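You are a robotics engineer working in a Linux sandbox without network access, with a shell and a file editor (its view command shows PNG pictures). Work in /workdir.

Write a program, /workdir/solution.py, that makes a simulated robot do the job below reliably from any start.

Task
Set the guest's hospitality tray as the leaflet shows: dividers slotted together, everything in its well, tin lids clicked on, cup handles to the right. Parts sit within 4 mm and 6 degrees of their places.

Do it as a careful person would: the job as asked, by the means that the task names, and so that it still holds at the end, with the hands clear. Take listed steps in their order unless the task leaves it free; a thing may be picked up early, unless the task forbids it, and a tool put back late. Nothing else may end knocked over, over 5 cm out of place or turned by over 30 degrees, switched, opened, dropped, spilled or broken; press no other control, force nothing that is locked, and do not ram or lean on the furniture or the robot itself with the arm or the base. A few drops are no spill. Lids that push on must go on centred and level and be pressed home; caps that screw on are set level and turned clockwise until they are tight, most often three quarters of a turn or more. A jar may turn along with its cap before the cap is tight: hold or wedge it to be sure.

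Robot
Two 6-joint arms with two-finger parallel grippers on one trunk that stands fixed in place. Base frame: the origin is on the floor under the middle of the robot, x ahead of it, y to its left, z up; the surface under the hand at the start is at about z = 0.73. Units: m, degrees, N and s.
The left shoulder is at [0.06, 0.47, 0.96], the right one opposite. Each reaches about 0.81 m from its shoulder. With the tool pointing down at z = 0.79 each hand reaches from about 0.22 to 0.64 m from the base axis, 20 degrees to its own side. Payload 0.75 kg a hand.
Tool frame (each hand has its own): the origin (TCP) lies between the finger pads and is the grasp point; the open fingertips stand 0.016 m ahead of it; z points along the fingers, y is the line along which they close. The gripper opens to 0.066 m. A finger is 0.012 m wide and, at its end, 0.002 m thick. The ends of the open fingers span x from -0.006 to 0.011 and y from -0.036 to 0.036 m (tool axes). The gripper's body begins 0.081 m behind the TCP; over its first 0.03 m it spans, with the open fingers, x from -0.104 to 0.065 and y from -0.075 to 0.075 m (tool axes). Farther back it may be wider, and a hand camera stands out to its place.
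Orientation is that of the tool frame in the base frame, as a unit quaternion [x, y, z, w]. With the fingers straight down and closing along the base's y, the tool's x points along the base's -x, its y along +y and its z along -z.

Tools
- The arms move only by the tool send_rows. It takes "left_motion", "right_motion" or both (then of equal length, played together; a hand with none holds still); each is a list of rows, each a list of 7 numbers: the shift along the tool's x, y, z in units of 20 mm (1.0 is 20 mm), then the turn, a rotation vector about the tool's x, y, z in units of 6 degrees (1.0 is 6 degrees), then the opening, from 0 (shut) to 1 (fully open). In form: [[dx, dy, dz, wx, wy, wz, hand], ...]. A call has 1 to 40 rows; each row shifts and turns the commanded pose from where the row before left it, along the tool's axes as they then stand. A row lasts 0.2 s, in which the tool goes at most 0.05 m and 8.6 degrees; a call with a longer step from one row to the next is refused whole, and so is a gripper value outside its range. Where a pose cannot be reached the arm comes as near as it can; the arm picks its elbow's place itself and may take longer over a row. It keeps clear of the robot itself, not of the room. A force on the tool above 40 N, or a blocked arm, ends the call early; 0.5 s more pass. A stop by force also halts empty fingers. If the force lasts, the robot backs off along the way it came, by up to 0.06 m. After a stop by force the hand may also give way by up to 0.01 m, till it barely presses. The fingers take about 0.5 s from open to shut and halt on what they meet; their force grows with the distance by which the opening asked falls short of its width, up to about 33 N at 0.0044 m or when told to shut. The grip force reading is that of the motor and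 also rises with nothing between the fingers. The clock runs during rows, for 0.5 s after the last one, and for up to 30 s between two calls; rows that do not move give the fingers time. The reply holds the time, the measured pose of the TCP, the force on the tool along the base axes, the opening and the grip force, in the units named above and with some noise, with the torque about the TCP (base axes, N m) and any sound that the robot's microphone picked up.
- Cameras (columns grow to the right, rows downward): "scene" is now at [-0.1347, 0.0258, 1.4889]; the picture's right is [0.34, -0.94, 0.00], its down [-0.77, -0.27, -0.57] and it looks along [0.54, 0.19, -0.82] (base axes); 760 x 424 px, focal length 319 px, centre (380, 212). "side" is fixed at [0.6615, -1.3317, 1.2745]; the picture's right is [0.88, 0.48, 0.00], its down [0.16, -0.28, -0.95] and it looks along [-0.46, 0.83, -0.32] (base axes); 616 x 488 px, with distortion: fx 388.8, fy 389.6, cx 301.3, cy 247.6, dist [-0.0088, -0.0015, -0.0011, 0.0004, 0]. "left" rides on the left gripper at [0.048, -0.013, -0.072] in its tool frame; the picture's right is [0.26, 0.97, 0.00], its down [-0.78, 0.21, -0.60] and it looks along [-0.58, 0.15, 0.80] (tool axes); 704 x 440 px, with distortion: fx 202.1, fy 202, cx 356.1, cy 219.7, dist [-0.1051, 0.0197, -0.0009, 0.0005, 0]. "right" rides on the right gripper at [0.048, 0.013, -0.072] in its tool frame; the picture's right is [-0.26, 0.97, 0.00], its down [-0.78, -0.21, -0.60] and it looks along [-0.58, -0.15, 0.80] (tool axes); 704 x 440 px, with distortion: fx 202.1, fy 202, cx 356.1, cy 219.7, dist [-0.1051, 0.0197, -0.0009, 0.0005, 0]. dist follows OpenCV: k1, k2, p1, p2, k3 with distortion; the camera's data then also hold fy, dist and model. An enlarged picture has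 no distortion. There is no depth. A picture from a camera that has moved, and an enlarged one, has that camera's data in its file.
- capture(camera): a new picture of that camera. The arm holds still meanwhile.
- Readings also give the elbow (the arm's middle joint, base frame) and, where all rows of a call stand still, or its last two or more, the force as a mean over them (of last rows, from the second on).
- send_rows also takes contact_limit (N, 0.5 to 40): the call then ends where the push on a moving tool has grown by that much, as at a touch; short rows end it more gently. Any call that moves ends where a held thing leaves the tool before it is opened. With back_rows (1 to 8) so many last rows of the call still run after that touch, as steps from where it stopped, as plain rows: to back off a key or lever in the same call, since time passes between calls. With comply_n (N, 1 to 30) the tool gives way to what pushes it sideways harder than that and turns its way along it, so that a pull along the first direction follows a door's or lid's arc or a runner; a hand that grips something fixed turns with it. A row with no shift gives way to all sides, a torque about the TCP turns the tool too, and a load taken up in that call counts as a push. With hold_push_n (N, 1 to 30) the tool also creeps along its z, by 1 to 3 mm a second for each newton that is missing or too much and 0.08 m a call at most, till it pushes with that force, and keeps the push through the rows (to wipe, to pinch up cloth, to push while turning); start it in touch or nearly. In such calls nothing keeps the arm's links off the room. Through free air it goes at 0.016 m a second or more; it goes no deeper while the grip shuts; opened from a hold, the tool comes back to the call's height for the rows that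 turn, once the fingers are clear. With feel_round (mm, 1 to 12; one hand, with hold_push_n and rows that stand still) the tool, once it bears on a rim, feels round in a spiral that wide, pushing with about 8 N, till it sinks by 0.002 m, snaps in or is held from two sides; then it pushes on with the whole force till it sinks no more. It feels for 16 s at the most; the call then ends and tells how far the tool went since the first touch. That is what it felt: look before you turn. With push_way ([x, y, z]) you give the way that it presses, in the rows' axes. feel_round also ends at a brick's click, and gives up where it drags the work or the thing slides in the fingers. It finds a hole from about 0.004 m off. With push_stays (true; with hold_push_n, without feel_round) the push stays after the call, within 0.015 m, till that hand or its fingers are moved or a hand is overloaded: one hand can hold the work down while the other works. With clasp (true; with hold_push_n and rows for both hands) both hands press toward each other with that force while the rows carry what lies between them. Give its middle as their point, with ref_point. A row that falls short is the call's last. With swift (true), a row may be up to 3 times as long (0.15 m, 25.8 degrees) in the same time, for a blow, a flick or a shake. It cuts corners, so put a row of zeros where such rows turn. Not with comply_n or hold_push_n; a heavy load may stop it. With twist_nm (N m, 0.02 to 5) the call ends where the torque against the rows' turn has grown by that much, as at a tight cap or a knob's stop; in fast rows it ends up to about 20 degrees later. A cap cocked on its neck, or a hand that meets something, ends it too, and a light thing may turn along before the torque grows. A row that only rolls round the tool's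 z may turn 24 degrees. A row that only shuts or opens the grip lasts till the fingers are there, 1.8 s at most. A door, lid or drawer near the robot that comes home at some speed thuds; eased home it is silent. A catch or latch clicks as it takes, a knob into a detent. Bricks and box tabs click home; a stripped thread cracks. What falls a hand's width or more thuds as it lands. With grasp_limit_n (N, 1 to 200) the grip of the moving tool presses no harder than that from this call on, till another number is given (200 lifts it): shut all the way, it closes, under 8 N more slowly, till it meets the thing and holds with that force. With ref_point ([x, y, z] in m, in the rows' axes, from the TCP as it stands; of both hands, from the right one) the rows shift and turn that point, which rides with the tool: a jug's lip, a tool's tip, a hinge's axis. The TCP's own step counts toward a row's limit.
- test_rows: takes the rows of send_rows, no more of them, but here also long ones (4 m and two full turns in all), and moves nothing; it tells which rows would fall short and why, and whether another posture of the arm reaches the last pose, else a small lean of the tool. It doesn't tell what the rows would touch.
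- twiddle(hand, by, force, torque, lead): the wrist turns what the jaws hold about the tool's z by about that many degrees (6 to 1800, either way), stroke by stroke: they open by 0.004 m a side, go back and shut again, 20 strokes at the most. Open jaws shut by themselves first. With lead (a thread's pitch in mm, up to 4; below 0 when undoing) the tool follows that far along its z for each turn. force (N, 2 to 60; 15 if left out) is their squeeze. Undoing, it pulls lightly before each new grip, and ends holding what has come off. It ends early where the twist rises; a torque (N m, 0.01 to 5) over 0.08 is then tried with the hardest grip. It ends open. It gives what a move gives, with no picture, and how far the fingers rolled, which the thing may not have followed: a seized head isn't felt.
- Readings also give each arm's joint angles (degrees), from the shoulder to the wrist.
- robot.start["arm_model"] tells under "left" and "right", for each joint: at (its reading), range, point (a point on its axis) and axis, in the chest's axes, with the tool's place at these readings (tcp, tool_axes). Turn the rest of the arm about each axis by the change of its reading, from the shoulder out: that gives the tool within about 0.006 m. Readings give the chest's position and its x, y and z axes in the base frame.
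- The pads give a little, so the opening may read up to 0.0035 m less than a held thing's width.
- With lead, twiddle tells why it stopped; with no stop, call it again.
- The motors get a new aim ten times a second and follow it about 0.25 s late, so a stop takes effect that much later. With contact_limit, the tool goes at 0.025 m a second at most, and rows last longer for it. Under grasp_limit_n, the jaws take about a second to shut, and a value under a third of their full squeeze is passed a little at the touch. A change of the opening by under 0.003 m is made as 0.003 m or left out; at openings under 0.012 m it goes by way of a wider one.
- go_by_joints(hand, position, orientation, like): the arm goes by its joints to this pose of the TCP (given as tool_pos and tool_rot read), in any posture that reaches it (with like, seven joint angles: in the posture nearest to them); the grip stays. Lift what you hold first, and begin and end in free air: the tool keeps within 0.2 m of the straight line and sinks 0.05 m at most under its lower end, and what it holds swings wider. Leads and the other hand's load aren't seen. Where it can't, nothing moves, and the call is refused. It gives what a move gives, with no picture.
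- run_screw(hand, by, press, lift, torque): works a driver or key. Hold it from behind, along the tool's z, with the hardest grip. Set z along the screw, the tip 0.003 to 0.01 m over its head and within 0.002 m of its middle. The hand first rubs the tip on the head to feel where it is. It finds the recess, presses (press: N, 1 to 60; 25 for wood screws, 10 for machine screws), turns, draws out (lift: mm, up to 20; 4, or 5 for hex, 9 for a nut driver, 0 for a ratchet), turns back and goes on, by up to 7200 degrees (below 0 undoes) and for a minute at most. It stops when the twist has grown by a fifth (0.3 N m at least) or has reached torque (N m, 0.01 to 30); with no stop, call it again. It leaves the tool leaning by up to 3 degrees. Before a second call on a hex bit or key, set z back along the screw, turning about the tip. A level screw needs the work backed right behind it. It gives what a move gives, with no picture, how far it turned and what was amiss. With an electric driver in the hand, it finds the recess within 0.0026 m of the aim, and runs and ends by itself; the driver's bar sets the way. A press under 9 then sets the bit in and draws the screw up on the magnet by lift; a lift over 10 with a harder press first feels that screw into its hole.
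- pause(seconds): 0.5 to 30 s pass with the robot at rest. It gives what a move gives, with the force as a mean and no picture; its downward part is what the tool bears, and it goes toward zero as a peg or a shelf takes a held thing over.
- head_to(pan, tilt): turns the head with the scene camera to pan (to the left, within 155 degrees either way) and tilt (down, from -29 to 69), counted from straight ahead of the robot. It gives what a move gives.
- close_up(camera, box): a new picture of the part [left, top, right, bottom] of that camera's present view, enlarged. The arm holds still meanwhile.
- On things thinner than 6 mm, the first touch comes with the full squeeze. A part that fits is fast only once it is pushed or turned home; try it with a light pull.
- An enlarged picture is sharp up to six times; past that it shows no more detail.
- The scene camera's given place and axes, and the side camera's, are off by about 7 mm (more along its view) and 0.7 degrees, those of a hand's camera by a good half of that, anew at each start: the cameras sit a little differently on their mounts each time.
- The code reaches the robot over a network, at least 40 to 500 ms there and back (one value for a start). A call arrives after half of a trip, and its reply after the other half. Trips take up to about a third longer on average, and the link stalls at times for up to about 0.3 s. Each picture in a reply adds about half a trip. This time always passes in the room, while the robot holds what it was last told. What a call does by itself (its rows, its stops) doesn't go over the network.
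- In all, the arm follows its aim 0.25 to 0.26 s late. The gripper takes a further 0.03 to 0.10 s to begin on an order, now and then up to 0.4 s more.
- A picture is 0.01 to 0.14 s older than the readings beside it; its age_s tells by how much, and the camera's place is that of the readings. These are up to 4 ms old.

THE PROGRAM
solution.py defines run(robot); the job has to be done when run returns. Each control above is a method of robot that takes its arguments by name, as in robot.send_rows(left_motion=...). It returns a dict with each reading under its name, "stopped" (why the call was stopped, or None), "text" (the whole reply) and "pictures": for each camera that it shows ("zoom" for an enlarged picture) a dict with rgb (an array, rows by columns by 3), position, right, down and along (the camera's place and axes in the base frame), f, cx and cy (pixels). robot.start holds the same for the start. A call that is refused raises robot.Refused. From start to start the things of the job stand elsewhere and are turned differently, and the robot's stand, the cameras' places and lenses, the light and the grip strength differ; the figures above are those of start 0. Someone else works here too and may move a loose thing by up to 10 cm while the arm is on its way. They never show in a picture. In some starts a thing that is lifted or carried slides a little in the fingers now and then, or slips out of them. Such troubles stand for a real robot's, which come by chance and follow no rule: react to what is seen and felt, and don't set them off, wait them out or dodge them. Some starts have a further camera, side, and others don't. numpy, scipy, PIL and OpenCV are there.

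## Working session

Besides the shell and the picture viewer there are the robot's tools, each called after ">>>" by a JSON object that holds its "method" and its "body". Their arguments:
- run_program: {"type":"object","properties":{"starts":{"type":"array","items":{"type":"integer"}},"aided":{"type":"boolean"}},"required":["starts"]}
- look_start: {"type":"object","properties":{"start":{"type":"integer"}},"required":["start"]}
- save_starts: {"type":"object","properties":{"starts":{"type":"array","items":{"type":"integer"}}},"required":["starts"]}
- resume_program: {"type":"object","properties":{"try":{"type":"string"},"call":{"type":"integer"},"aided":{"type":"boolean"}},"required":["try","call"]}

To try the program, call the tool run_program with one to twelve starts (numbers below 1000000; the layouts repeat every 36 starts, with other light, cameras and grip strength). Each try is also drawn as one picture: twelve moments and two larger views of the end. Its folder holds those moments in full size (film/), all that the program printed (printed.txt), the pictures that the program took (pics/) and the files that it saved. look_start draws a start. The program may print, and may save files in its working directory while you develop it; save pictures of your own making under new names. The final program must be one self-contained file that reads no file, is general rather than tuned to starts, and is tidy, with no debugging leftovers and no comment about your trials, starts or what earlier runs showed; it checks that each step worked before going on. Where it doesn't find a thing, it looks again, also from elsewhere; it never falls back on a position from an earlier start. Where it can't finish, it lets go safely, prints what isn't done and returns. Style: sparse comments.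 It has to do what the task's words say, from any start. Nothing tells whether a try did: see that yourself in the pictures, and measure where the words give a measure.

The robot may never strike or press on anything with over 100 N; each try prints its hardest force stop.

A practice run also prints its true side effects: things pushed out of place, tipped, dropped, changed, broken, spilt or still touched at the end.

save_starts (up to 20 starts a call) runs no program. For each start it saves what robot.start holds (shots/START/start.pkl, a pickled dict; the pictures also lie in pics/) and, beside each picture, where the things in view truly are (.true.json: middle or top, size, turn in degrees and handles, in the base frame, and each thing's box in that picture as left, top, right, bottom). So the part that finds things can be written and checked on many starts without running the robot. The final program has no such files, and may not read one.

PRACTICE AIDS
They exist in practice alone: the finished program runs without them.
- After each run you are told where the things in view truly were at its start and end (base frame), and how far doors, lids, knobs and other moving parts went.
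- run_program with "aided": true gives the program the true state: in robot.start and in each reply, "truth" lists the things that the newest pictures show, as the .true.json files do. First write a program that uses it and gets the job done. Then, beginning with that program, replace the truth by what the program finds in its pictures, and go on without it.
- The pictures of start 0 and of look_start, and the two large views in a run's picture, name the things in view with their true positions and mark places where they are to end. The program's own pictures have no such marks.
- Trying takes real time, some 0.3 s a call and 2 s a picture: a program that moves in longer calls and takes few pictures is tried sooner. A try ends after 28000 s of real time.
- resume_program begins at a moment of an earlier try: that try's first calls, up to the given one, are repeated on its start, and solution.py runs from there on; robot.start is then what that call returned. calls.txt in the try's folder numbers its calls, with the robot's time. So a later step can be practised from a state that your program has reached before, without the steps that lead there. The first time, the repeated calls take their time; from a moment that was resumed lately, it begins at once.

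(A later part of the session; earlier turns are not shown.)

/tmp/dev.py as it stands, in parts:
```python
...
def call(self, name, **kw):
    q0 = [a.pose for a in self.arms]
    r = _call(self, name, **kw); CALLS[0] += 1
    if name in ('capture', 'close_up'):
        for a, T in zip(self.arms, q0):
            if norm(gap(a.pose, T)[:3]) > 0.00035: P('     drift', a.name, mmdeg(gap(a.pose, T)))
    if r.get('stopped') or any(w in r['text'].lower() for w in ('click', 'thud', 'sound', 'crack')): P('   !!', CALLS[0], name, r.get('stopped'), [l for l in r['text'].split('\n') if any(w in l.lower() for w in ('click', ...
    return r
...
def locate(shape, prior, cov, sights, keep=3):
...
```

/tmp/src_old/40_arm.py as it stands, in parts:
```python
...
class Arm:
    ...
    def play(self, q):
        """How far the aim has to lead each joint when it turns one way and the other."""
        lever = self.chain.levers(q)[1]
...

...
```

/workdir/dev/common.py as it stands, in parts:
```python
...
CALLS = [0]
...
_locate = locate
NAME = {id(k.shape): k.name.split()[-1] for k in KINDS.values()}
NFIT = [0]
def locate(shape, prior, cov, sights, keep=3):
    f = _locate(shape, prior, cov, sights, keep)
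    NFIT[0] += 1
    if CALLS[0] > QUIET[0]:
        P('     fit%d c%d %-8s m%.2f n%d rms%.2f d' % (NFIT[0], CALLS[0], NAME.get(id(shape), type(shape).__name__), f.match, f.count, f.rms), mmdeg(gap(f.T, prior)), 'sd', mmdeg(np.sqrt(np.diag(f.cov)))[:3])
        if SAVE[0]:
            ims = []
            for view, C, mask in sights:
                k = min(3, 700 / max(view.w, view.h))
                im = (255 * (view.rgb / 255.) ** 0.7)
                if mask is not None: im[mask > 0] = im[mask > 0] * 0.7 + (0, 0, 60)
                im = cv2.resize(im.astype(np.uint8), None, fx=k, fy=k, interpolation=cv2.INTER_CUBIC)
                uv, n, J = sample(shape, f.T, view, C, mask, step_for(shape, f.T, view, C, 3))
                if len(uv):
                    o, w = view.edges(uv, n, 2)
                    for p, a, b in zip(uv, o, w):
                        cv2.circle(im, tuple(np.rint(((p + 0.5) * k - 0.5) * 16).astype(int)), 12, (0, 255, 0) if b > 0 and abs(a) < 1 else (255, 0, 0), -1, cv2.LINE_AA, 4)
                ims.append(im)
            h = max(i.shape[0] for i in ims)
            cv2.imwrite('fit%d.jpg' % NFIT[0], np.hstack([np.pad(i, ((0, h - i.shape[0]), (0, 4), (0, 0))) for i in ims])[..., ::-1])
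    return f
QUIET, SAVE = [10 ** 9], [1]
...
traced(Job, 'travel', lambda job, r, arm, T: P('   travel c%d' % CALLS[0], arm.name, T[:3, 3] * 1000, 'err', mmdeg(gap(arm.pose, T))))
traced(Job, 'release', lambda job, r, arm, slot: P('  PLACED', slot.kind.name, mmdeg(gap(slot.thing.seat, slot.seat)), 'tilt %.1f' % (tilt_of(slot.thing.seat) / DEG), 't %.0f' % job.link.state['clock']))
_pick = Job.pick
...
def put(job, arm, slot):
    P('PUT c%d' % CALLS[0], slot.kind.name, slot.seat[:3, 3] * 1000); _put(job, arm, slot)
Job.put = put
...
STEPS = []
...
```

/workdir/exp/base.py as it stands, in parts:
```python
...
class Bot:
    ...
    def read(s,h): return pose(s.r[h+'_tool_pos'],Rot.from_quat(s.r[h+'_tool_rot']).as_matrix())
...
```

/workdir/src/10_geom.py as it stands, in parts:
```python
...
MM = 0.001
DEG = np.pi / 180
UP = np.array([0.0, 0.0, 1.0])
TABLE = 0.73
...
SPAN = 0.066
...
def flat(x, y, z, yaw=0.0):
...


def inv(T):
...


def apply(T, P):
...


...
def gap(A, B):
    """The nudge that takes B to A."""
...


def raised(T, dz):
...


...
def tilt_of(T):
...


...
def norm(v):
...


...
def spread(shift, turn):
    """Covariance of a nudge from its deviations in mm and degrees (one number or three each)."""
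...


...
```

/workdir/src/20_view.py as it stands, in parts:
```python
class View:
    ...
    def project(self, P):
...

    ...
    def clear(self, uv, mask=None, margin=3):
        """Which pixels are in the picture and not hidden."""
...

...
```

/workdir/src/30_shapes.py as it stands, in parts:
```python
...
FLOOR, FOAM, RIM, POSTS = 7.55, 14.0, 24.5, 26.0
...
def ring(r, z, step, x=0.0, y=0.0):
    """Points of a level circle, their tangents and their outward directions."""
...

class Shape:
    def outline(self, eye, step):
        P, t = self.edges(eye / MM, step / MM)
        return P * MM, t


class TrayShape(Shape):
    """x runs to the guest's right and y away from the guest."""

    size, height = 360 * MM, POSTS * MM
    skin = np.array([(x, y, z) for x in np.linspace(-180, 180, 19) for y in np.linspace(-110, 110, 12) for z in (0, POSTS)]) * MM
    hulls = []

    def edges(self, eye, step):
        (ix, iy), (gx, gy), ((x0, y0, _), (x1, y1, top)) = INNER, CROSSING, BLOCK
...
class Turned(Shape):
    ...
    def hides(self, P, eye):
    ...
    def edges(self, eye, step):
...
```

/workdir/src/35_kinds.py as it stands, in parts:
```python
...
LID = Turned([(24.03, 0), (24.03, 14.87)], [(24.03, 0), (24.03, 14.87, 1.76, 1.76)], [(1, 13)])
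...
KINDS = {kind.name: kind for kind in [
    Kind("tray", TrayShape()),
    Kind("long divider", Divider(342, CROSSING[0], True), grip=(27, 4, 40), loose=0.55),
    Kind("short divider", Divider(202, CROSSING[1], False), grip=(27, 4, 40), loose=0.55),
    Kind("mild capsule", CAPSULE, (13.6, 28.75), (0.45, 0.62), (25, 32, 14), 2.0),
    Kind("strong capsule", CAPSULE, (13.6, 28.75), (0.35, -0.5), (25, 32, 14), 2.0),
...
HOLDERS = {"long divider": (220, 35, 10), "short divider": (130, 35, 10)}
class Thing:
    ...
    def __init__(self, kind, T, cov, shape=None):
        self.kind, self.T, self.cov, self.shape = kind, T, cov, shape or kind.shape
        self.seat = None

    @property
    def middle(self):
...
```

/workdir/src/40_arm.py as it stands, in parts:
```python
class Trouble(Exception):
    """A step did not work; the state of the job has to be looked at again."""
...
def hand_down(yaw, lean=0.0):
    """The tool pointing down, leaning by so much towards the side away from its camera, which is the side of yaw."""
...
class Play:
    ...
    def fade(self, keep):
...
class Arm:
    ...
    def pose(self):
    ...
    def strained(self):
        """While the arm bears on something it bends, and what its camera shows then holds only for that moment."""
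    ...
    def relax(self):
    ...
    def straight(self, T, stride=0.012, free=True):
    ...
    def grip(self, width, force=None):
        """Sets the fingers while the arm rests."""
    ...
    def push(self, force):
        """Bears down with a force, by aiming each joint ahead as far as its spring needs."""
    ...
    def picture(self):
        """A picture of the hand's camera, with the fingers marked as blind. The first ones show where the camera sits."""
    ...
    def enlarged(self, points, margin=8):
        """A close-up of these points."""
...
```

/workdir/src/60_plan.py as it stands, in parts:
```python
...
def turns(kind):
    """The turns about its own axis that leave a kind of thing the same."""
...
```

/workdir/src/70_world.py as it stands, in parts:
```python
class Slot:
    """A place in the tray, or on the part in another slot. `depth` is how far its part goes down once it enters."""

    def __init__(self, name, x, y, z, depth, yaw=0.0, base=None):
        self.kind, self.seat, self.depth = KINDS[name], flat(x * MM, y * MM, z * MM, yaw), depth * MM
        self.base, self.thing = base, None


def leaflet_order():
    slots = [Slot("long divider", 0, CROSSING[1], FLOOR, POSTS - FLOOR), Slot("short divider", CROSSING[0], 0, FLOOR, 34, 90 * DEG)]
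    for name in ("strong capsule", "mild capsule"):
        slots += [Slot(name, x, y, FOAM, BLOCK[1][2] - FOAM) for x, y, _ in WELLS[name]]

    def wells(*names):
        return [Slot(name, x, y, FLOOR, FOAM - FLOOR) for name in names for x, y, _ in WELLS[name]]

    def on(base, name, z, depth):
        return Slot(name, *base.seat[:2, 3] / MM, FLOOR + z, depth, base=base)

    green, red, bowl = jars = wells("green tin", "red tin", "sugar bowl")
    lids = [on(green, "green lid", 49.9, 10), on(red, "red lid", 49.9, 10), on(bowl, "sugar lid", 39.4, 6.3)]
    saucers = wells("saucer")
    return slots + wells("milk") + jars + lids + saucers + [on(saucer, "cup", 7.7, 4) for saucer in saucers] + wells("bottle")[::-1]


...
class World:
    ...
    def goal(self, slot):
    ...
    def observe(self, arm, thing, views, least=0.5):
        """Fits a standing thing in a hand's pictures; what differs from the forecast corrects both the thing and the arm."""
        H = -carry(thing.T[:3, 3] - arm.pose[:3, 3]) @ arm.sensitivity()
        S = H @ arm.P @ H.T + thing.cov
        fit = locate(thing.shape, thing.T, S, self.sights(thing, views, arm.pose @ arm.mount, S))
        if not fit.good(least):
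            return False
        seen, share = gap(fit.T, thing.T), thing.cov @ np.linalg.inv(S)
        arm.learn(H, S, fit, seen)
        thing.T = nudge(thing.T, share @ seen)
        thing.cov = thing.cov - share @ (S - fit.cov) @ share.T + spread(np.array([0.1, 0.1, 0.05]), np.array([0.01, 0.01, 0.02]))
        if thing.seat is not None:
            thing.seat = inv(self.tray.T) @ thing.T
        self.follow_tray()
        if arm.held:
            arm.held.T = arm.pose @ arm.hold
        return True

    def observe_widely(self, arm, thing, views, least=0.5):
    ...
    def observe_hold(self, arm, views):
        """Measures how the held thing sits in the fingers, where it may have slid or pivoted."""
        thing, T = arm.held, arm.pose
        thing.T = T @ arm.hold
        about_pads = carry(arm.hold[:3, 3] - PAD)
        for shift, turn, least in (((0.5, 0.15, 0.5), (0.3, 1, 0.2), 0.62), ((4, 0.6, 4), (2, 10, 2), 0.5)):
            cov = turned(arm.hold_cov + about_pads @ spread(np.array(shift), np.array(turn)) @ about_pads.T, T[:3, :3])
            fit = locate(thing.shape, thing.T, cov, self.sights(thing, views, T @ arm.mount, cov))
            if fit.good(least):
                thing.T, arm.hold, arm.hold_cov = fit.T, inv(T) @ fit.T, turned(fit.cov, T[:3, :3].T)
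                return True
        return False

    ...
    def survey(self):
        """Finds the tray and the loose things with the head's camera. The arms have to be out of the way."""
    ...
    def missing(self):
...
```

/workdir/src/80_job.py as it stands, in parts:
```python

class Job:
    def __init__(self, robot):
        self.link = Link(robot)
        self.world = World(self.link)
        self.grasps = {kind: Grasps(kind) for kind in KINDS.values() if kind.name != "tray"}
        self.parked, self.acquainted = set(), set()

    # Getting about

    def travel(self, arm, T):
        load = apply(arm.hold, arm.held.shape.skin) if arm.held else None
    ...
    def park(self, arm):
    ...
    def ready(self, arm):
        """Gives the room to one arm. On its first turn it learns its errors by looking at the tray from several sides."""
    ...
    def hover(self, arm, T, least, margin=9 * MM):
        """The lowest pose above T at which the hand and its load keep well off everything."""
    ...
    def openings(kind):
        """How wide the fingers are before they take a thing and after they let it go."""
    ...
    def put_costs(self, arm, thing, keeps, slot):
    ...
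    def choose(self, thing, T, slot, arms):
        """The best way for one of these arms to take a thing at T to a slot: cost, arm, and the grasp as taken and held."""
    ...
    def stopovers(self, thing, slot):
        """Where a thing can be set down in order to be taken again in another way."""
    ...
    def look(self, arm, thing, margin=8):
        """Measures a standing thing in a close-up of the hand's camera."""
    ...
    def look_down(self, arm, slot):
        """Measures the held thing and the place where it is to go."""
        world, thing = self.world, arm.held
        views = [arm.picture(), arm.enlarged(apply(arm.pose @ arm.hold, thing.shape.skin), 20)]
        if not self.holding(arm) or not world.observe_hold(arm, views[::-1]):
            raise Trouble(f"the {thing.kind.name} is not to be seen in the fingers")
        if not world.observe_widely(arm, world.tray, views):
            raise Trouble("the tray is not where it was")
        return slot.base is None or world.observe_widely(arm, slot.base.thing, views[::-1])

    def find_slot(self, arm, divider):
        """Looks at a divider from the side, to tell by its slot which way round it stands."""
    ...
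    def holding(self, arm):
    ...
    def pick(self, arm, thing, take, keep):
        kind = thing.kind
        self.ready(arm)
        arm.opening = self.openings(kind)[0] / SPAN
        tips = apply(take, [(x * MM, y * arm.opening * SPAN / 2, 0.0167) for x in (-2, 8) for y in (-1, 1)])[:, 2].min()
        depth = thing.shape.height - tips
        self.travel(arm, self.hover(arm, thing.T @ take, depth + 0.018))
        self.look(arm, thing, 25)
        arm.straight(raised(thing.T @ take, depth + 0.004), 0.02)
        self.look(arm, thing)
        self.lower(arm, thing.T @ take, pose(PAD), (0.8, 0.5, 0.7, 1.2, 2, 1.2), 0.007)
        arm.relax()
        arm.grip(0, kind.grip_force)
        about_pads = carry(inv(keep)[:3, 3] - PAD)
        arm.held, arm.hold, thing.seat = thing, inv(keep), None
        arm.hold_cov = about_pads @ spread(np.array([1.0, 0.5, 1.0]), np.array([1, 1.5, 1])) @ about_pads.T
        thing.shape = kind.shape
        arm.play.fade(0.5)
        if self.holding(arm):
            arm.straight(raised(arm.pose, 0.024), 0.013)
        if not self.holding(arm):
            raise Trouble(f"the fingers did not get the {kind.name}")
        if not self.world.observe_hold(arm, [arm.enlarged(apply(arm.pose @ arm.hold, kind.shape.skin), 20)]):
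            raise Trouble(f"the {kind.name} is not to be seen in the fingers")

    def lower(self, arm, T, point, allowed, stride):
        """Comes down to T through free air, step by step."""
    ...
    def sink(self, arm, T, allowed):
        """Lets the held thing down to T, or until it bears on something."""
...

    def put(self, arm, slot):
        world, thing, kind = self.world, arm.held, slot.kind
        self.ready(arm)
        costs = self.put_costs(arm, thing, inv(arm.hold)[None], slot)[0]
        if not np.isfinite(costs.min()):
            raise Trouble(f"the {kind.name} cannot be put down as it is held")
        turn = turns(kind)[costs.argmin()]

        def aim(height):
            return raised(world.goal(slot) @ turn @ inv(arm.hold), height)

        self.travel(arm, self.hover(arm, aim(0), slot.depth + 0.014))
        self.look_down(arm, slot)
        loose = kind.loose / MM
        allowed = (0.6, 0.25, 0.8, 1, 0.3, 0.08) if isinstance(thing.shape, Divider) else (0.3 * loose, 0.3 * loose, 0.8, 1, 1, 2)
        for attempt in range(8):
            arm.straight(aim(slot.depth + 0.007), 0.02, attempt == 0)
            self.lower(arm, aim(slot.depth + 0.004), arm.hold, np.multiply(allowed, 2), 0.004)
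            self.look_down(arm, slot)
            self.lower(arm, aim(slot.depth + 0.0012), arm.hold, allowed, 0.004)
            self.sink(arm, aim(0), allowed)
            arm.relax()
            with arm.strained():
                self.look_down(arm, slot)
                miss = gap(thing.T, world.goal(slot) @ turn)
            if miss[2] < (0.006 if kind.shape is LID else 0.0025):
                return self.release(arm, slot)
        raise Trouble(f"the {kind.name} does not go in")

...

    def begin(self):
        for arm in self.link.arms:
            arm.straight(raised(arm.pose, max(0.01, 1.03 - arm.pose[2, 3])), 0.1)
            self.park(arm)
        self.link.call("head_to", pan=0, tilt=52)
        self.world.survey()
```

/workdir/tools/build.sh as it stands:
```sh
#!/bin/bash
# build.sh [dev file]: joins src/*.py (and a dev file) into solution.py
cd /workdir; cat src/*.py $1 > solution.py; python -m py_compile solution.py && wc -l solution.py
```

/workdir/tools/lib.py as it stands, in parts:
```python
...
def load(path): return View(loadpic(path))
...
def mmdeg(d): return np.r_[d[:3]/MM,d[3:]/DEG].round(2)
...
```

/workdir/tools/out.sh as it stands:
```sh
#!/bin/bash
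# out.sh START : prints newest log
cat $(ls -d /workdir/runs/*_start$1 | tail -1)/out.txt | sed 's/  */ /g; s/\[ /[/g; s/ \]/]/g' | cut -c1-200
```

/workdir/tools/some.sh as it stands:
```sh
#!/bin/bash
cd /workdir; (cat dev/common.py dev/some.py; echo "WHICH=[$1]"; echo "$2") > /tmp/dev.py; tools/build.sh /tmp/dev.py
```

```bash
cd /workdir; cat > exp/jump.py <<'E'
import sys; exec(open('/workdir/tools/lib.py').read())
d=sys.argv[1]; tray=KINDS['tray'].shape
T0=flat(0.352,-0.043,TABLE,-91*DEG); prev=None
for f in sorted(glob.glob(d+'/pics/*_%s.png'%sys.argv[2]))[1:]:
    v=load(f); age=json.load(open(f.replace('.png','.json')))['age_s']
    T=T0 if prev is None else prev
    fit=locate(tray,T,spread(12,2.5) if prev is None else spread(6,1.2),[(v,v.T,None)],5)
    prev=fit.T
    print(f[-13:],'age',age,'m%.2f'%fit.match,v.T[:3,3].round(3),mmdeg(gap(fit.T,T0)))
E
python exp/jump.py runs/021_start9 right; ls runs/021_start9/pics | wc -l; sed -n 95,115p runs/021_start9/calls.txt
```

```text
022_right.png age 0.032 m0.78 [ 0.204 -0.236  1.022] [ -4.53 -16.57  -9.38  -2.71   0.77   2.49]
026_right.png age 0.033 m0.83 [ 0.416 -0.244  0.987] [ -5.28 -13.62  -4.44  -1.95   0.5    2.91]
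030_right.png age 0.039 m0.67 [ 0.167 -0.038  0.947] [  2.39 -12.66  -2.02  -2.63   0.67   2.52]
054_right.png age 0.043 m0.58 [ 0.377 -0.061  0.88 ] [  3.34 -16.06   2.46  -2.86   0.88   2.39]
064_right.png age 0.036 m0.58 [ 0.377 -0.06   0.876] [  3.57 -15.82   2.37  -2.91   0.91   2.37]
083_right.png age 0.029 m0.59 [ 0.378 -0.06   0.862] [  3.97 -15.23   2.25  -2.9    0.94   2.4 ]
091_right.png age 0.022 m0.65 [ 0.378 -0.06   0.892] [  3.19 -16.62   2.07  -2.96   0.83   2.31]
113_right.png age 0.027 m0.65 [ 0.372 -0.054  0.906] [  2.17 -17.34   2.15  -2.81   1.     2.41]
125_right.png age 0.019 m0.64 [ 0.374 -0.055  0.894] [  2.34 -16.68   2.53  -2.78   1.04   2.43]
144_right.png age 0.05 m0.64 [ 0.375 -0.054  0.883] [  2.62 -16.4    2.37  -2.79   1.05   2.43]
151_right.png age 0.043 m0.69 [ 0.374 -0.054  0.912] [  2.17 -17.59   2.18  -2.8    1.08   2.39]
155_right.png age 0.036 m0.68 [ 0.33  -0.086  0.866] [  3.08 -15.97  -1.86  -3.36   0.73   2.23]
181_right.png age 0.03 m0.69 [ 0.331 -0.087  0.866] [  3.06 -16.1   -1.76  -3.38   0.71   2.24]
210_right.png age 0.022 m0.63 [ 0.354 -0.112  0.867] [  2.81 -15.04  -2.45  -3.11   0.62   2.5 ]
84
95 130.1 s capture
96 130.7 s close_up
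97 132.2 s go_by_joints
98 133.3 s go_by_joints
99 134.4 s go_by_joints
100 135.5 s go_by_joints
101 136.6 s go_by_joints
102 137.8 s go_by_joints
103 138.9 s go_by_joints
104 140.0 s go_by_joints
105 140.4 s capture
106 141.0 s close_up
107 142.5 s go_by_joints
108 143.6 s go_by_joints
109 144.7 s go_by_joints
110 145.8 s go_by_joints
111 146.9 s go_by_joints
112 148.0 s go_by_joints
113 149.1 s go_by_joints
114 150.2 s go_by_joints
115 151.3 s go_by_joints
```

```bash
cd /workdir; python - <<'E'
def sub(p, a, b, n=1):
    s=open(p).read(); assert s.count(a)>=1, (p,a); open(p,'w').write(s.replace(a,b) if n==0 else s.replace(a,b,n))
sub('src/30_shapes.py','''class Shape:
    def outline(self, eye, step):
        P, t = self.edges(eye / MM, step / MM)
        return P * MM, t
''','''class Shape:
    level = -1.0

    def outline(self, eye, step):
        P, t = self.edges(eye / MM, step / MM)
        P = P * MM
        return P[P[:, 2] > self.level], t[P[:, 2] > self.level]

    def sunk_to(self, level):
        """The same shape without the edges that a well hides."""
        shape = copy.copy(self)
        shape.level = level + 0.7 * MM if level > 0.7 * MM else -1.0
        return shape
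''')
sub('src/35_kinds.py','''        self.seat = None

''','''        self.seat, self.hidden = None, 0.0

''')
sub('src/70_world.py','''    """A place in the tray, or on the part in another slot. `depth` is how far its part goes down once it enters."""

    def __init__(self, name, x, y, z, depth, yaw=0.0, base=None):
        self.kind, self.seat, self.depth = KINDS[name], flat(x * MM, y * MM, z * MM, yaw), depth * MM
        self.base, self.thing = base, None
''','''    """A place in the tray, or on the part in another slot. `depth` is how far its part goes down once it enters."""

    def __init__(self, name, x, y, z, depth, yaw=0.0, base=None):
        self.kind, self.seat, self.depth = KINDS[name], flat(x * MM, y * MM, z * MM, yaw), depth * MM
        self.base, self.thing, self.on_tray = base, None, z > 1
        self.hides = 0 if self.kind.shape is LID or not self.on_tray else (FOAM - FLOOR) * MM if name in HOLDERS else self.depth

    def holds(self, T):
        """Whether a part at T, in the tray's frame, sits here."""
        miss = np.abs(gap(T, self.seat))
        return norm(miss[:2]) < 3.2 * MM and miss[2] < 2.6 * MM and tilt_of(T) < 4 * DEG and (self.kind.round or miss[5] < 4 * DEG)
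''')
sub('src/70_world.py','on(green, "green lid", 49.9, 10), on(red, "red lid", 49.9, 10)','on(green, "green lid", 50.5, 9.5), on(red, "red lid", 50.5, 9.5)')
sub('src/70_world.py','fit = locate(thing.shape, thing.T, S,','fit = locate(thing.shape.sunk_to(thing.hidden), thing.T, S,')
sub('src/70_world.py','fit = locate(thing.shape, thing.T, cov,','fit = locate(thing.shape.sunk_to(thing.hidden), thing.T, cov,')
sub('dev/common.py','NAME.get(id(shape), type(shape).__name__)','NAME.get(round(shape.size * 1e5 + shape.height * 1e7), type(shape).__name__) if hasattr(shape, "height") else "fingers"')
sub('dev/common.py','NAME = {id(k.shape):','NAME = {round(k.shape.size * 1e5 + k.shape.height * 1e7):')
sub('dev/common.py','''        if SAVE[0]:
''','''        if isinstance(shape, TrayShape) and f.match < 0.65: pickle.dump((prior, cov, [(v.rgb, v.f, v.c, v.dist, v.told, C, m) for v, C, m in sights]), open('bad%d.pkl' % NFIT[0], 'wb'))
        if SAVE[0]:
''')
E
python - <<'E'
p='/workdir/src/80_job.py'; s=open(p).read()
a=s.index("    def put(self, arm, slot):"); b=s.index("    def begin(self):")
new='''    def press(self, arm, slot):
        """Presses the held lid home, and pulls it lightly to see that its tin comes along."""
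        tin, low = slot.base.thing, arm.pose
        flank = np.vstack([ring(24.07, z, 0.5)[0] for z in np.arange(10, 50, 0.5)])
        for force in (9, 14, 19):
            arm.push(force)
            arm.relax()
            before = arm.enlarged(apply(tin.T, tin.shape.skin))
            arm.straight(raised(low, 0.004), free=False)
            after = arm.enlarged(apply(tin.T, tin.shape.skin))
            eye = apply(inv(tin.T), before.T[:3, 3]) / MM
            P = apply(tin.T, flank[(flank[:, :2] * (eye - flank)[:, :2]).sum(1) > 0] * MM)
            left_behind, taken_along = (unlike(before, P, after, Q) for Q in (P, apply(after.T @ inv(before.T), P)))
            self.sink(arm, low, (1, 1, 0.8, 1, 1, 2))
            if taken_along < 1.15 * left_behind:
                return arm.relax()
        raise Trouble(f"the {slot.kind.name} does not click")

    def put(self, arm, slot):
        world, thing, kind = self.world, arm.held, slot.kind
        self.ready(arm)
        costs = self.put_costs(arm, thing, inv(arm.hold)[None], slot)[0]
        if not np.isfinite(costs.min()):
            raise Trouble(f"the {kind.name} cannot be put down as it is held")
        turn, shift, misses = turns(kind)[costs.argmin()], np.zeros(3), []

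        def aim(height):
            return pose(shift + UP * height) @ world.goal(slot) @ turn @ inv(arm.hold)

        self.travel(arm, self.hover(arm, aim(0), slot.depth + 0.014))
        self.look_down(arm, slot)
        loose = kind.loose / MM if slot.on_tray else 5
        allowed = (0.6, 0.25, 0.8, 1, 0.3, 0.08) if isinstance(thing.shape, Divider) else (0.3 * loose, 0.3 * loose, 0.8, 1, 1, 2)
        for attempt in range(8):
            arm.straight(aim(slot.depth + 0.007), 0.02, attempt == 0)
            self.lower(arm, aim(slot.depth + 0.004), arm.hold, np.multiply(allowed, 2), 0.004)
            self.look_down(arm, slot)
            self.lower(arm, aim(slot.depth + 0.0012), arm.hold, allowed, 0.004)
            self.sink(arm, aim(0), allowed)
            arm.relax()
            with arm.strained():
                self.look_down(arm, slot)
                miss = gap(thing.T, world.goal(slot) @ turn)
            if miss[2] < (0.004 if kind.shape is LID else 0.0025):
                if kind.shape is LID and slot.base:
                    self.press(arm, slot)
                return self.release(arm, slot)
            misses.append(miss[:2])
            shift[:2] = next_try(misses, kind.loose)
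        raise Trouble(f"the {kind.name} does not go in")

    def release(self, arm, slot):
        world, thing = self.world, arm.held
        thing.T = arm.pose @ arm.hold
        arm.grip(self.openings(thing.kind)[1])
        arm.held, thing.seat = None, inv(world.tray.T) @ thing.T if slot.on_tray else None
        thing.cov, thing.hidden = spread(np.array([0.8, 0.8, 1]), np.array([1, 1, 0.5])), slot.hides
        world.tray.cov = world.tray.cov + spread(np.array([0.4, 0.4, 0]), np.array([0, 0, 0.1]))
        arm.play.fade(0.5)
        arm.straight(raised(arm.pose, 0.03), 0.016)
        world.observe_widely(arm, world.tray, [arm.picture()])
        self.look(arm, thing)
        if slot.holds(inv(world.tray.T) @ thing.T):
            slot.thing = thing

    def fill(self, slot):
        """Takes a thing to its slot, or to a stopover on its way there."""
        world, arms = self.world, self.link.arms
        for arm in arms:
            if arm.held:
                return self.put(arm, slot)
        things = [t for t in world.things if t.kind is slot.kind and all(s.thing is not t for s in world.slots)]
        if not things:
            raise Trouble(f"no {slot.kind.name} is to be seen")
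        if isinstance(slot.kind.shape, Divider) and things[0].seat is None:
            arm = min(arms, key=lambda a: norm(apply(things[0].T, (slot.kind.shape.slot * MM, 0, 0)) - a.chain.base))
            self.ready(arm)
            self.find_slot(arm, things[0])
        way, thing = min(((self.choose(t, t.T, slot, arms), t) for t in things), key=lambda c: c[0][0])
        target = slot
        if way[0] > 14:
            for stop in self.stopovers(thing, slot):
                first, second = self.choose(thing, thing.T, stop, arms), self.choose(thing, world.goal(stop), slot, arms)
                if first[0] + second[0] + 4 < way[0]:
                    way, target = (first[0] + second[0] + 4, *first[1:]), stop
        if not np.isfinite(way[0]):
            raise Trouble(f"the {slot.kind.name} is out of reach")
        self.pick(way[1], thing, *way[2:])
        self.put(way[1], target)

    def recover(self):
        """Gets the hands clear and looks at everything anew."""
        for arm in self.link.arms:
            if arm.held and not self.holding(arm):
                self.world.things.remove(arm.held)
                arm.held = None
            if arm not in self.parked:
                if not arm.held:
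                    arm.grip(arm.width + 0.006)
                arm.straight(raised(arm.pose, 0.04), 0.02, False)
                self.park(arm)
        self.world.survey()

    def complete(self, slot, tries=6):
        for _ in range(tries):
            try:
                if self.upset:
                    self.recover()
                self.upset = True
                self.fill(slot)
                self.upset = False
            except Trouble as trouble:
                print(f"Looking again: {trouble}.")
            if slot.thing:
                return

'''
s=s[:a]+new+s[b:]
s=s.replace("self.parked, self.acquainted = set(), set()","self.parked, self.acquainted, self.upset = set(), set(), False")
s=s.replace('''        world, thing = self.world, arm.held
        views = [arm.picture(),''','''        world, thing = self.world, arm.held
        thing.hidden = slot.hides and slot.hides + world.goal(slot)[2, 3] - (arm.pose @ arm.hold)[2, 3]
        views = [arm.picture(),''')
s=s.replace("arm.held, arm.hold, thing.seat = thing, inv(keep), None","arm.held, arm.hold, thing.seat, thing.hidden = thing, inv(keep), None, 0.0")
s=s.replace('''

class Job:''','''

def unlike(first, P, second, Q):
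    """How much the colours of points P in one picture differ from those of points Q in another."""
    uv = [first.project(P), second.project(Q)]
    ok = first.clear(uv[0]) & second.clear(uv[1])
    a, b = (cv2.remap(cv2.GaussianBlur(view.rgb.astype(np.float32), (0, 0), 1), at[None, ok].astype(np.float32), None, cv2.INTER_LINEAR)
            for view, at in zip((first, second), uv))
    return float(np.abs(a - b).mean())


def next_try(misses, loose):
    """Where a well most likely is, given the spots where its part did not go in."""
    grid = np.array([(x, y) for x in np.arange(-3, 3.1, 0.2) for y in np.arange(-3, 3.1, 0.2)]) * MM

    def enters(spots):
        return 1 / (1 + np.exp((np.linalg.norm(grid[:, None] - spots, axis=-1) - loose) / (0.25 * MM)))

    chance = np.exp(-(grid ** 2).sum(1) / (2 * (0.7 * MM) ** 2)) * (1 - 0.8 * enters(np.array(misses))).prod(1)
    return grid[(chance @ enters(grid)).argmax()]


class Job:''',1)
open(p,'w').write(s)
E
cat > dev/some.py <<'E'
_print = print
def print(*a): P('TROUBLE c%d' % CALLS[0], *a); _print(*a)
def run(robot):
    t0 = time.time()
    job = Job(robot)
    try:
        job.begin(); QUIET[0] = 0
        P('MISSING', [k.name for k in job.world.missing()])
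        for i in WHICH:
            slot = job.world.slots[i]
            if slot.base is None or slot.base.thing: job.complete(slot, TRIES[0])
            if any(a.held for a in job.link.arms): break
    except Exception:
        P(traceback.format_exc())
    P('END undone', [job.world.slots[i].kind.name for i in WHICH if job.world.slots[i].thing is None], 'real %.0f cpu %.0f' % (time.time() - t0, time.process_time()))
    pickle.dump(STEPS, open('steps.pkl', 'wb'))
TRIES = [3]
_unlike = unlike
def unlike(*a):
    r = _unlike(*a); P('    unlike %.2f' % r); return r
E
sed -i "s/'tilt %.1f' % (tilt_of(slot.thing.seat) \/ DEG), 't %.0f' % job.link.state\['clock'\]))/'t %.0f' % job.link.state['clock']))/; s/P('  PLACED', slot.kind.name, mmdeg(gap(slot.thing.seat, slot.seat)),/P('  PLACED' if slot.thing else '  MISPLACED', slot.kind.name, mmdeg(gap(inv(job.world.tray.T) @ LAST[0].T, slot.seat)), 'tilt %.1f' % (tilt_of(LAST[0].T) \/ DEG),/; s/    P('PUT c%d' % CALLS\[0\]/    LAST[0] = arm.held; P('PUT c%d' % CALLS[0]/" dev/common.py; echo "LAST = [None]" >> dev/common.py
tools/some.sh "8,11,10,13,14,16,18" "VERBOSE[0]=0"
```

```text
1993 solution.py
```

>>> {"method": "run_program", "body": {"starts": [9]}}

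```text
start 9: the program crashed; ended at 2 s after 2 calls; force stops 0; side effects: none; picture: runs/023_start9/film.png
truly, at the start (base frame, m): hospitality tray middle [0.352, -0.043, 0.743], turned -91.0 degrees; long divider middle [0.523, -0.04, 0.751], turned -85.0 degrees; short divider middle [0.363, -0.257, 0.751], turned 0.0 degrees; strong coffee capsule middle [0.323, -0.324, 0.744], turned 48.0 degrees; strong coffee capsule middle [0.315, -0.427, 0.744], turned 104.0 degrees; mild coffee capsule middle [0.698, -0.316, 0.744], turned 174.0 degrees; mild coffee capsule middle [0.58, -0.278, 0.744], turned 13.0 degrees; milk portion middle [0.606, -0.439, 0.743], turned 122.0 degrees; milk portion middle [0.654, -0.247, 0.743], turned 121.0 degrees; green tea tin middle [0.52, -0.392, 0.76], turned -86.0 degrees; breakfast tea tin middle [0.486, -0.318, 0.76], turned -79.0 degrees; sugar bowl middle [0.646, 0.352, 0.753], turned -106.0 degrees; sugar bowl lid middle [0.528, 0.444, 0.744], turned -52.0 degrees; saucer middle [0.284, 0.263, 0.74], turned -83.0 degrees; coffee cup middle [0.43, 0.196, 0.758], turned -2.0 degrees; saucer middle [0.293, 0.412, 0.74], turned 64.0 degrees
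truly, at the end (base frame, m): hospitality tray middle [0.352, -0.043, 0.743], turned -91.0 degrees; long divider middle [0.523, -0.04, 0.751], turned -85.0 degrees; short divider middle [0.363, -0.257, 0.751], turned 0.0 degrees; strong coffee capsule middle [0.323, -0.324, 0.744], turned 48.0 degrees; strong coffee capsule middle [0.315, -0.427, 0.744], turned 104.0 degrees; mild coffee capsule middle [0.698, -0.316, 0.744], turned 174.0 degrees; mild coffee capsule middle [0.58, -0.278, 0.744], turned 13.0 degrees; milk portion middle [0.606, -0.439, 0.743], turned 122.0 degrees; milk portion middle [0.654, -0.247, 0.743], turned 121.0 degrees; green tea tin middle [0.52, -0.392, 0.76], turned -86.0 degrees; breakfast tea tin middle [0.486, -0.318, 0.76], turned -79.0 degrees; sugar bowl middle [0.646, 0.352, 0.753], turned -106.0 degrees; sugar bowl lid middle [0.528, 0.444, 0.744], turned -52.0 degrees; saucer middle [0.284, 0.263, 0.74], turned -83.0 degrees; coffee cup middle [0.43, 0.196, 0.758], turned -2.0 degrees; saucer middle [0.293, 0.412, 0.74], turned 64.0 degrees
Traceback (most recent call last):
  File "solution.py", line 1978, in run
    job.begin(); QUIET[0] = 0
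    ~~~~~~~~~^^
  File "solution.py", line 1880, in begin
    arm.straight(raised(arm.pose, max(0.01, 1.03 - arm.pose[2, 3])), 0.1)
    ~~~~~~~~~~~~^^^^^^^^^^^^^^^^^^^^^^^^^^^^^^^^^^^^^^^^^^^^^^^^^^^^^^^^^
  File "solution.py", line 1931, in g
    r = f(self, *a, **k); after(self, r, *a, **k); return r
                          ~~~~~^^^^^^^^^^^^^^^^^^
  File "solution.py", line 1933, in _st
    def _st(arm, r, T, *a, **k): P('    straight c%d err' % CALLS[0], mmdeg(gap(arm.pose @ (arm.hold if arm.held else np.eye(4)), T @ (arm.hold if arm.held else np.eye(4)))), 'F', arm.force, 'w %.1f' % (arm.width / MM))
                                 ~^^^^^^^^^^^^^^^^^^^^^^^^^^^^^^^^^^^^^^^^^^^^^^^^^^^^^^^^^^^^^^^^^^^^^^^^^^^^^^^^^^^^^^^^^^^^^^^^^^^^^^^^^^^^^^^^^^^^^^^^^^^^^^^^^^^^^^^^^^^^^^^^^^^^^^^^^^^^^^^^^^^^^^^^^^^^^^^^^^^^^^^^^
  File "solution.py", line 1889, in P
    def P(*a): print(*a, file=LOG, flush=True)
               ~~~~~^^^^^^^^^^^^^^^^^^^^^^^^^^
TypeError: print() got an unexpected keyword argument 'file'

During handling of the above exception, another exception occurred:

Traceback (most recent call last):
  File "solution.py", line 1985, in run
    P(traceback.format_exc())
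    ~^^^^^^^^^^^^^^^^^^^^^^^^
  File "solution.py", line 1889, in P
    def P(*a): print(*a, file=LOG, flush=True)
               ~~~~~^^^^^^^^^^^^^^^^^^^^^^^^^^
TypeError: print() got an unexpected keyword argument 'file'
```

```bash
cd /workdir; tools/out.sh 9 | grep -v "straight\|travel\|lower\| fit.* m0.[789]\| fit.* m1" | cut -c1-130
```

```text
(no output)
```

```bash
cd /workdir; sed -i "s/^def P(\*a): print(\*a, file=LOG, flush=True)/def P(*a): LOG.write(' '.join(map(str, a)) + '\\\\n'); LOG.flush()/" dev/common.py; grep -n "^def P" dev/common.py; tools/some.sh "8,11,10,13,14,16,18" "VERBOSE[0]=0"
```

```text
6:def P(*a): LOG.write(' '.join(map(str, a)) + '\n'); LOG.flush()
1993 solution.py
```

>>> {"method": "run_program", "body": {"starts": [9]}}

```text
start 9: the program ran to its end; ended at 467 s after 347 calls; force stops 0; side effects: welcome saucer1 is still touched; picture: runs/024_start9/film.png
truly, at the start (base frame, m): hospitality tray middle [0.352, -0.043, 0.743], turned -91.0 degrees; long divider middle [0.523, -0.04, 0.751], turned -85.0 degrees; short divider middle [0.363, -0.257, 0.751], turned 0.0 degrees; strong coffee capsule middle [0.323, -0.324, 0.744], turned 48.0 degrees; strong coffee capsule middle [0.315, -0.427, 0.744], turned 104.0 degrees; mild coffee capsule middle [0.698, -0.316, 0.744], turned 174.0 degrees; mild coffee capsule middle [0.58, -0.278, 0.744], turned 13.0 degrees; milk portion middle [0.606, -0.439, 0.743], turned 122.0 degrees; milk portion middle [0.654, -0.247, 0.743], turned 121.0 degrees; green tea tin middle [0.52, -0.392, 0.76], turned -86.0 degrees; breakfast tea tin middle [0.486, -0.318, 0.76], turned -79.0 degrees; sugar bowl middle [0.646, 0.352, 0.753], turned -106.0 degrees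; sugar bowl lid middle [0.528, 0.444, 0.744], turned -52.0 degrees; saucer middle [0.284, 0.263, 0.74], turned -83.0 degrees; coffee cup middle [0.43, 0.196, 0.758], turned -2.0 degrees; saucer middle [0.293, 0.412, 0.74], turned 64.0 degrees
truly, at the end (base frame, m): hospitality tray middle [0.352, -0.043, 0.743], turned -91.0 degrees; long divider middle [0.523, -0.04, 0.751], turned -85.0 degrees; short divider middle [0.363, -0.257, 0.751], turned 0.0 degrees; strong coffee capsule middle [0.323, -0.324, 0.744], turned 48.0 degrees; strong coffee capsule middle [0.315, -0.427, 0.744], turned 104.0 degrees; mild coffee capsule middle [0.698, -0.316, 0.744], turned 174.0 degrees; mild coffee capsule middle [0.58, -0.278, 0.744], turned 13.0 degrees; milk portion middle [0.606, -0.439, 0.743], turned 122.0 degrees; milk portion middle [0.654, -0.247, 0.743], turned 121.0 degrees; green tea tin middle [0.412, -0.03, 0.768], turned -17.0 degrees; breakfast tea tin middle [0.486, -0.318, 0.76], turned -79.0 degrees; sugar bowl middle [0.409, -0.173, 0.761], turned -173.0 degrees; sugar bowl lid middle [0.408, -0.173, 0.791], turned -3.0 degrees; saucer middle [0.25, 0.227, 0.749], turned -94.0 degrees; coffee cup middle [0.43, 0.196, 0.758], turned -2.0 degrees; saucer middle [0.293, 0.412, 0.74], turned 64.0 degrees
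Looking again: the left arm was stopped: stopped (left hand): the held thing left the tool; the commanded pose is now the measured one.
Looking again: the left arm was stopped: stopped (left hand): the held thing left the tool; the commanded pose is now the measured one.
Looking again: the fingers did not get the saucer.
```

```bash
cd /workdir; tools/out.sh 9 | grep -v "straight\|travel\|lower\| fit.* m0.[789]\| fit.* m1" | cut -c1-130
```

```text
MISSING []
PICK c16 green tin right [526.29 -386.87 729.8] grasp [2.35 -0.86 50.] lean 0 q [10. 50. 76. 0. 54. 30.]
 grip c38 w 46.8 f 22.2
 HELD [-0.6 -0.16 1.45 0.04 -0.76 -0.] w 46.8
PUT c42 green tin [-13. 59.25 7.55]
 look_down c46 True thing-goal [-0.29 -0.85 18.57] tilt 0.5 w 46.8
 look_down c54 True thing-goal [0.95 0.82 11.62] tilt 0.3 w 46.8
 sink c65 err [0.5 0.19 -0.38 -0.06 -0.29 -0.05] F [-10.6 -13.3 4.9]
 look_down c68 True thing-goal [0.72 0.63 0.55] tilt 0.2 w 46.8
 grip c69 w 53.8 f 0.0
 PLACED green tin [0.14 0.32 -1.09 -0.89 0.67 159.78] tilt 0.8 t 99
PICK c74 green lid right [408.15 -317.33 730.16] grasp [1.92 1.61 19.5] lean 0 q [23. 42. 101. -2. 40. -18.]
 grip c84 w 47.3 f 19.4
 HELD [1. 0.08 0.46 0.17 0.52 -0.] w 47.3
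PUT c89 green lid [-13. 59.25 58.05]
 fit42 c93 tin m0.68 n163 rms0.46 d [-0.05 0.2 0.08 -0.07 0.01 0.] sd [0.18 0.16 0.3]
 look_down c93 True thing-goal [-0.73 0.75 24.41] tilt 0.7 w 47.3
 look_down c105 True thing-goal [0.14 -1.18 14.48] tilt 0.3 w 47.3
 push c113 5 at [416.84 -26.46 788.13] F [-1.3 -3.2 9.6]
 sink c114 err [-0. -0.21 0.38 -0.32 0.02 -0.61] F [-12.7 -16.2 5.7]
 look_down c117 True thing-goal [0.02 -0.19 0.39] tilt 0.3 w 47.3
 push c118 9 at [417.57 -26.41 788.7] F [1.1 0.5 17.1]
 unlike 27.92
 unlike 17.65
 sink c128 err [-0.13 -0.28 0.01 0.19 0. 0.18] F [-8.2 -9.9 5.4]
 grip c130 w 54.2 f 0.1
 PLACED green lid [0.13 0.42 0.33 0.41 -0.04 129.39] tilt 0.3 t 168
PICK c135 sugar bowl left [649.76 357.45 729.86] grasp [-4.01 -1.46 45.21] lean 48 q [-20. 59. 76. 80. 29. -109.]
 grip c164 w 54.7 f 22.2
 fit57 c168 bowl m0.64 n294 rms0.45 d [0.13 0.19 0.94 -0.05 1.3 -0.02] sd [0.11 0.16 0.05]
 HELD [-0.82 0.12 -0.49 -0.25 1.24 0.28] w 54.7
PUT c168 sugar bowl [128. 59.25 7.55]
 fit58 c173 bowl m0.62 n401 rms0.27 d [0.89 -0.56 -0.34 -0.85 -1. 0.1] sd [0.09 0.09 0.05]
 look_down c173 True thing-goal [-0.68 0.56 18.61] tilt 1.0 w 54.7
 fit60 c178 bowl m0.63 n405 rms0.26 d [0.03 -0.01 -0.01 0.01 -0.02 0.01] sd [0.08 0.09 0.05]
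 look_down c178 True thing-goal [0.43 0.11 11.51] tilt 0.5 w 54.7
 sink c192 err [-0.01 -0.1 0.07 0.02 0.13 -0.] F [-6.5 14.7 6.3]
 fit62 c195 bowl m0.53 n262 rms0.39 d [-0.2 0.18 -0.18 0.26 0.27 -0.02] sd [0.33 0.42 0.08]
 look_down c195 True thing-goal [-2.52 1.95 2.73] tilt 6.3 w 54.7
 fit65 c202 bowl m0.47 n333 rms0.53 d [-2.35 2.04 -0.17 0.06 0. -0.59] sd [0.18 0.15 0.06]
 fit66 c202 bowl m0.69 n453 rms0.43 d [2.58 -1.91 -2.13 -3.09 -3.94 0.16] sd [0.12 0.14 0.05]
 look_down c202 True thing-goal [1.26 -1.17 7.62] tilt 5.0 w 54.7
 sink c217 err [-0.08 -0.37 -0.14 -0.49 -0.95 1.71] F [-3.5 10.5 6.2]
 fit68 c220 bowl m0.55 n271 rms0.43 d [0.21 -0.24 -0.39 -0.41 -0.44 0.13] sd [0.34 0.42 0.07]
 fit69 c220 bowl m0.59 n284 rms0.47 d [-1.15 0.9 -0.3 -1.26 -0.1 -0.06] sd [1.06 1.5 0.18]
 look_down c220 True thing-goal [-0.75 -0.09 0.86] tilt 2.1 w 54.7
 grip c221 w 61.7 f 0.1
 PLACED sugar bowl [0.6 0.26 -0.1 0.02 -0.06 21.74] tilt 0.1 t 294
PICK c226 sugar lid left [532.09 449.38 729.96] grasp [1.46 4.01 30.21] lean 48 q [13. 69. 56. -38. 85. 135.]
 grip c238 w 13.4 f 23.4
 HELD [0.46 -0.1 1.07 0.47 -0.25 -0.49] w 13.4
PUT c242 sugar lid [128. 59.25 46.95]
 look_down c248 True thing-goal [-0.02 -1.16 23.24] tilt 0.2 w 13.9
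 look_down c255 True thing-goal [0.06 0.22 11.01] tilt 0.2 w 13.9
 sink c262 err [-0.54 -0.56 -0.17 -0.28 0. -0.16] F [-2. 3.9 2.6]
 fit84 c265 bowl m0.00 n0 rms9.00 d [0. 0. 0. 0. 0. 0.] sd [0.35 0.34 0.24]
 fit85 c265 bowl m0.00 n0 rms9.00 d [0. 0. 0. 0. 0. 0.] sd [6.01 6.01 0.55]
 look_down c265 False thing-goal [-0.28 -0.53 -0.15] tilt 0.2 w 13.9
 grip c266 w 20.9 f 0.0
 PLACED sugar lid [1.19 -0.08 -0.87 -0.1 -0.12 139.86] tilt 0.1 t 360
PICK c272 saucer left [286.85 266.54 730.37] grasp [26.4 26.8 23.5] lean 0 q [-37. 32. 119. 1. 28. 1.]
 grip c288 w 29.8 f 32.5
 !! 290 go_by_joints stopped (left hand): the held thing left the tool; the commanded pose is now the measured one []
TROUBLE c290 Looking again: the left arm was stopped: stopped (left hand): the held thing left the tool; the commanded pose is now
 grip c291 w 6.0 f 0.1
 fit90 c306 tray m0.44 n1008 rms0.34 d [1.2 0.49 0.05 0. 0.16 -0.94] sd [0.5 0.17 0.67]
 fit94 c306 divider m0.39 n202 rms0.45 d [-13.06 22.18 -0.08 -0. -0.01 -1.14] sd [0.72 0.37 0.68]
 fit95 c306 divider m0.31 n160 rms0.54 d [7.23 -2.59 -0.02 -0.04 0.01 0.86] sd [0.66 0.42 0.65]
 fit96 c306 divider m0.35 n193 rms0.47 d [9.93 1.71 0.07 0.06 0.02 -1.67] sd [0.72 0.26 0.69]
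 fit97 c306 divider m0.30 n168 rms0.50 d [-7.42 -0.37 -0.05 0.1 0.01 -2.9] sd [0.74 0.29 0.7]
 fit102 c306 divider m0.58 n175 rms0.51 d [-1.63 3.02 -0.01 0. -0.01 -0.11] sd [0.62 0.44 0.7]
 fit103 c306 divider m0.62 n194 rms0.25 d [-6.46 2.5 -0.04 0. -0.01 -0.11] sd [0.62 0.55 0.7]
 fit104 c306 divider m0.37 n72 rms0.54 d [15.88 0.76 0.15 -0.07 0.02 1.52] sd [0.98 1.72 0.69]
 fit105 c306 divider m0.36 n71 rms0.54 d [16.07 3.73 0.18 -0.06 0.02 1.59] sd [0.97 2.03 0.69]
 fit106 c306 divider m0.08 n24 rms0.42 d [-1.76 -0.47 -0.02 -0. 0. -0.28] sd [1.74 1.31 0.69]
 fit107 c306 divider m0.08 n24 rms0.42 d [-1.77 -0.48 -0.02 -0. 0. -0.28] sd [1.74 1.31 0.69]
PICK c306 saucer left [267.78 245.95 730.3] grasp [30.66 21.81 23.5] lean 0 q [-42. 33. 118. 1. 28. 6.]
 grip c318 w 31.7 f 32.9
 !! 320 go_by_joints stopped (left hand): the held thing left the tool; the commanded pose is now the measured one []
TROUBLE c320 Looking again: the left arm was stopped: stopped (left hand): the held thing left the tool; the commanded pose is now
 grip c321 w 6.0 f 0.1
 fit110 c334 tray m0.44 n1013 rms0.35 d [1.18 0.49 0.06 0. 0.16 -0.94] sd [0.5 0.17 0.67]
 fit114 c334 divider m0.40 n210 rms0.50 d [-12.82 22.32 -0.07 0.01 -0.01 -1.21] sd [0.73 0.37 0.69]
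 fit115 c334 divider m0.30 n153 rms0.52 d [7.49 -2.48 0.04 -0.03 0. 0.77] sd [0.65 0.39 0.64]
 fit116 c334 divider m0.31 n173 rms0.49 d [10.02 1.71 0.07 0.06 0.02 -1.67] sd [0.74 0.28 0.7]
 fit117 c334 divider m0.28 n156 rms0.46 d [-7.5 -0.39 -0.05 0.1 0.01 -2.93] sd [0.74 0.29 0.7]
 fit122 c334 divider m0.56 n169 rms0.51 d [-1.63 3.03 -0.01 0. -0.01 -0.11] sd [0.62 0.46 0.7]
 fit123 c334 divider m0.46 n143 rms0.55 d [-8.34 2.43 -0.05 0.05 0.01 -1.44] sd [0.63 0.59 0.7]
 fit124 c334 divider m0.34 n67 rms0.57 d [15.56 1.67 0.15 -0.06 0.02 1.41] sd [0.99 1.64 0.69]
 fit125 c334 divider m0.30 n58 rms0.61 d [15.75 1.44 0.16 -0.06 0.02 1.47] sd [1.02 3.36 0.69]
 fit126 c334 divider m0.08 n22 rms0.49 d [-1.78 -0.23 -0.02 -0. 0. -0.4] sd [1.75 1.39 0.69]
 fit127 c334 divider m0.08 n22 rms0.46 d [-1.58 0.5 -0.01 -0. 0. -0.23] sd [1.76 1.36 0.69]
PICK c334 saucer left [251.6 232.42 730.24] grasp [30.66 21.81 23.5] lean 0 q [-46. 33. 119. 0. 28. 2.]
 grip c344 w 29.3 f 32.8
TROUBLE c347 Looking again: the fingers did not get the saucer.
END undone ['saucer', 'cup', 'bottle'] real 520 cpu 28
```

```bash
cd /workdir; cat > dev/saucer.py <<'E'
def run(robot):
    job = Job(robot); w = job.world
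    job.begin(); QUIET[0] = 10**9
    try:
        arm = job.link.arms[0]; job.ready(arm)
        s = max([t for t in w.things if t.kind.name == 'saucer'], key=lambda t: t.T[1, 3])
        n = 0
        for lean, z, extra in ((0, 7.9, 0.008), (0, 7.9, 0.003), (25, 7.7, 0.008)):
            d = s.T[:3, 3] - arm.chain.base
            R = hand_down(np.arctan2(d[1], d[0]), lean * DEG)
            tip = np.array([3 if lean == 0 else 6.5, 0, 16.6]) * MM
            def aim(): return pose(s.T[:3, 3] + UP * z * MM - R @ tip, R)
            arm.opening = 0.026 / SPAN
            job.travel(arm, raised(aim(), 0.03)); job.look(arm, s, 25)
            arm.straight(raised(aim(), 0.012), 0.02); job.look(arm, s)
            job.lower(arm, raised(aim(), 0.001), pose(tip), (0.6, 0.6, 0.7, 1.2, 2, 2), 0.005)
            arm.push(2); arm.relax()
            P('z', (arm.pose[2, 3] - aim()[2, 3]) * 1000)
            def pic():
                nonlocal n
                cv2.imwrite('p%d.png' % n, arm.picture().rgb[..., ::-1]); n += 1
                P('   truth', [(x['centre'], x['tilt']) for x in job.link.state['truth'] if x['name'] == 'saucer' and x['centre'][1] > 0.35], 'w %.1f f %.1f' % (arm.width / MM, job.link.state['left_grip_force']))
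            arm.grip(0.034); arm.grip(0.038 + extra); arm.grip(0.038 + extra); pic()
            low = arm.pose
            try:
                arm.straight(raised(low, 0.024), 0.013); pic()
                job.link.call('pause', seconds=20); pic()
                arm.straight(raised(low, 0.002), 0.013)
            except Trouble as e: P(e)
            arm.grip(0.026); arm.straight(raised(arm.pose, 0.03), 0.016)
            s.cov = spread(np.array([3, 3, 1]), 1); job.look(arm, s, 25)
    except Exception:
        P(traceback.format_exc()[-500:])
E
(cat dev/common.py dev/saucer.py) > /tmp/dev.py; tools/build.sh /tmp/dev.py
```

```text
2004 solution.py
```

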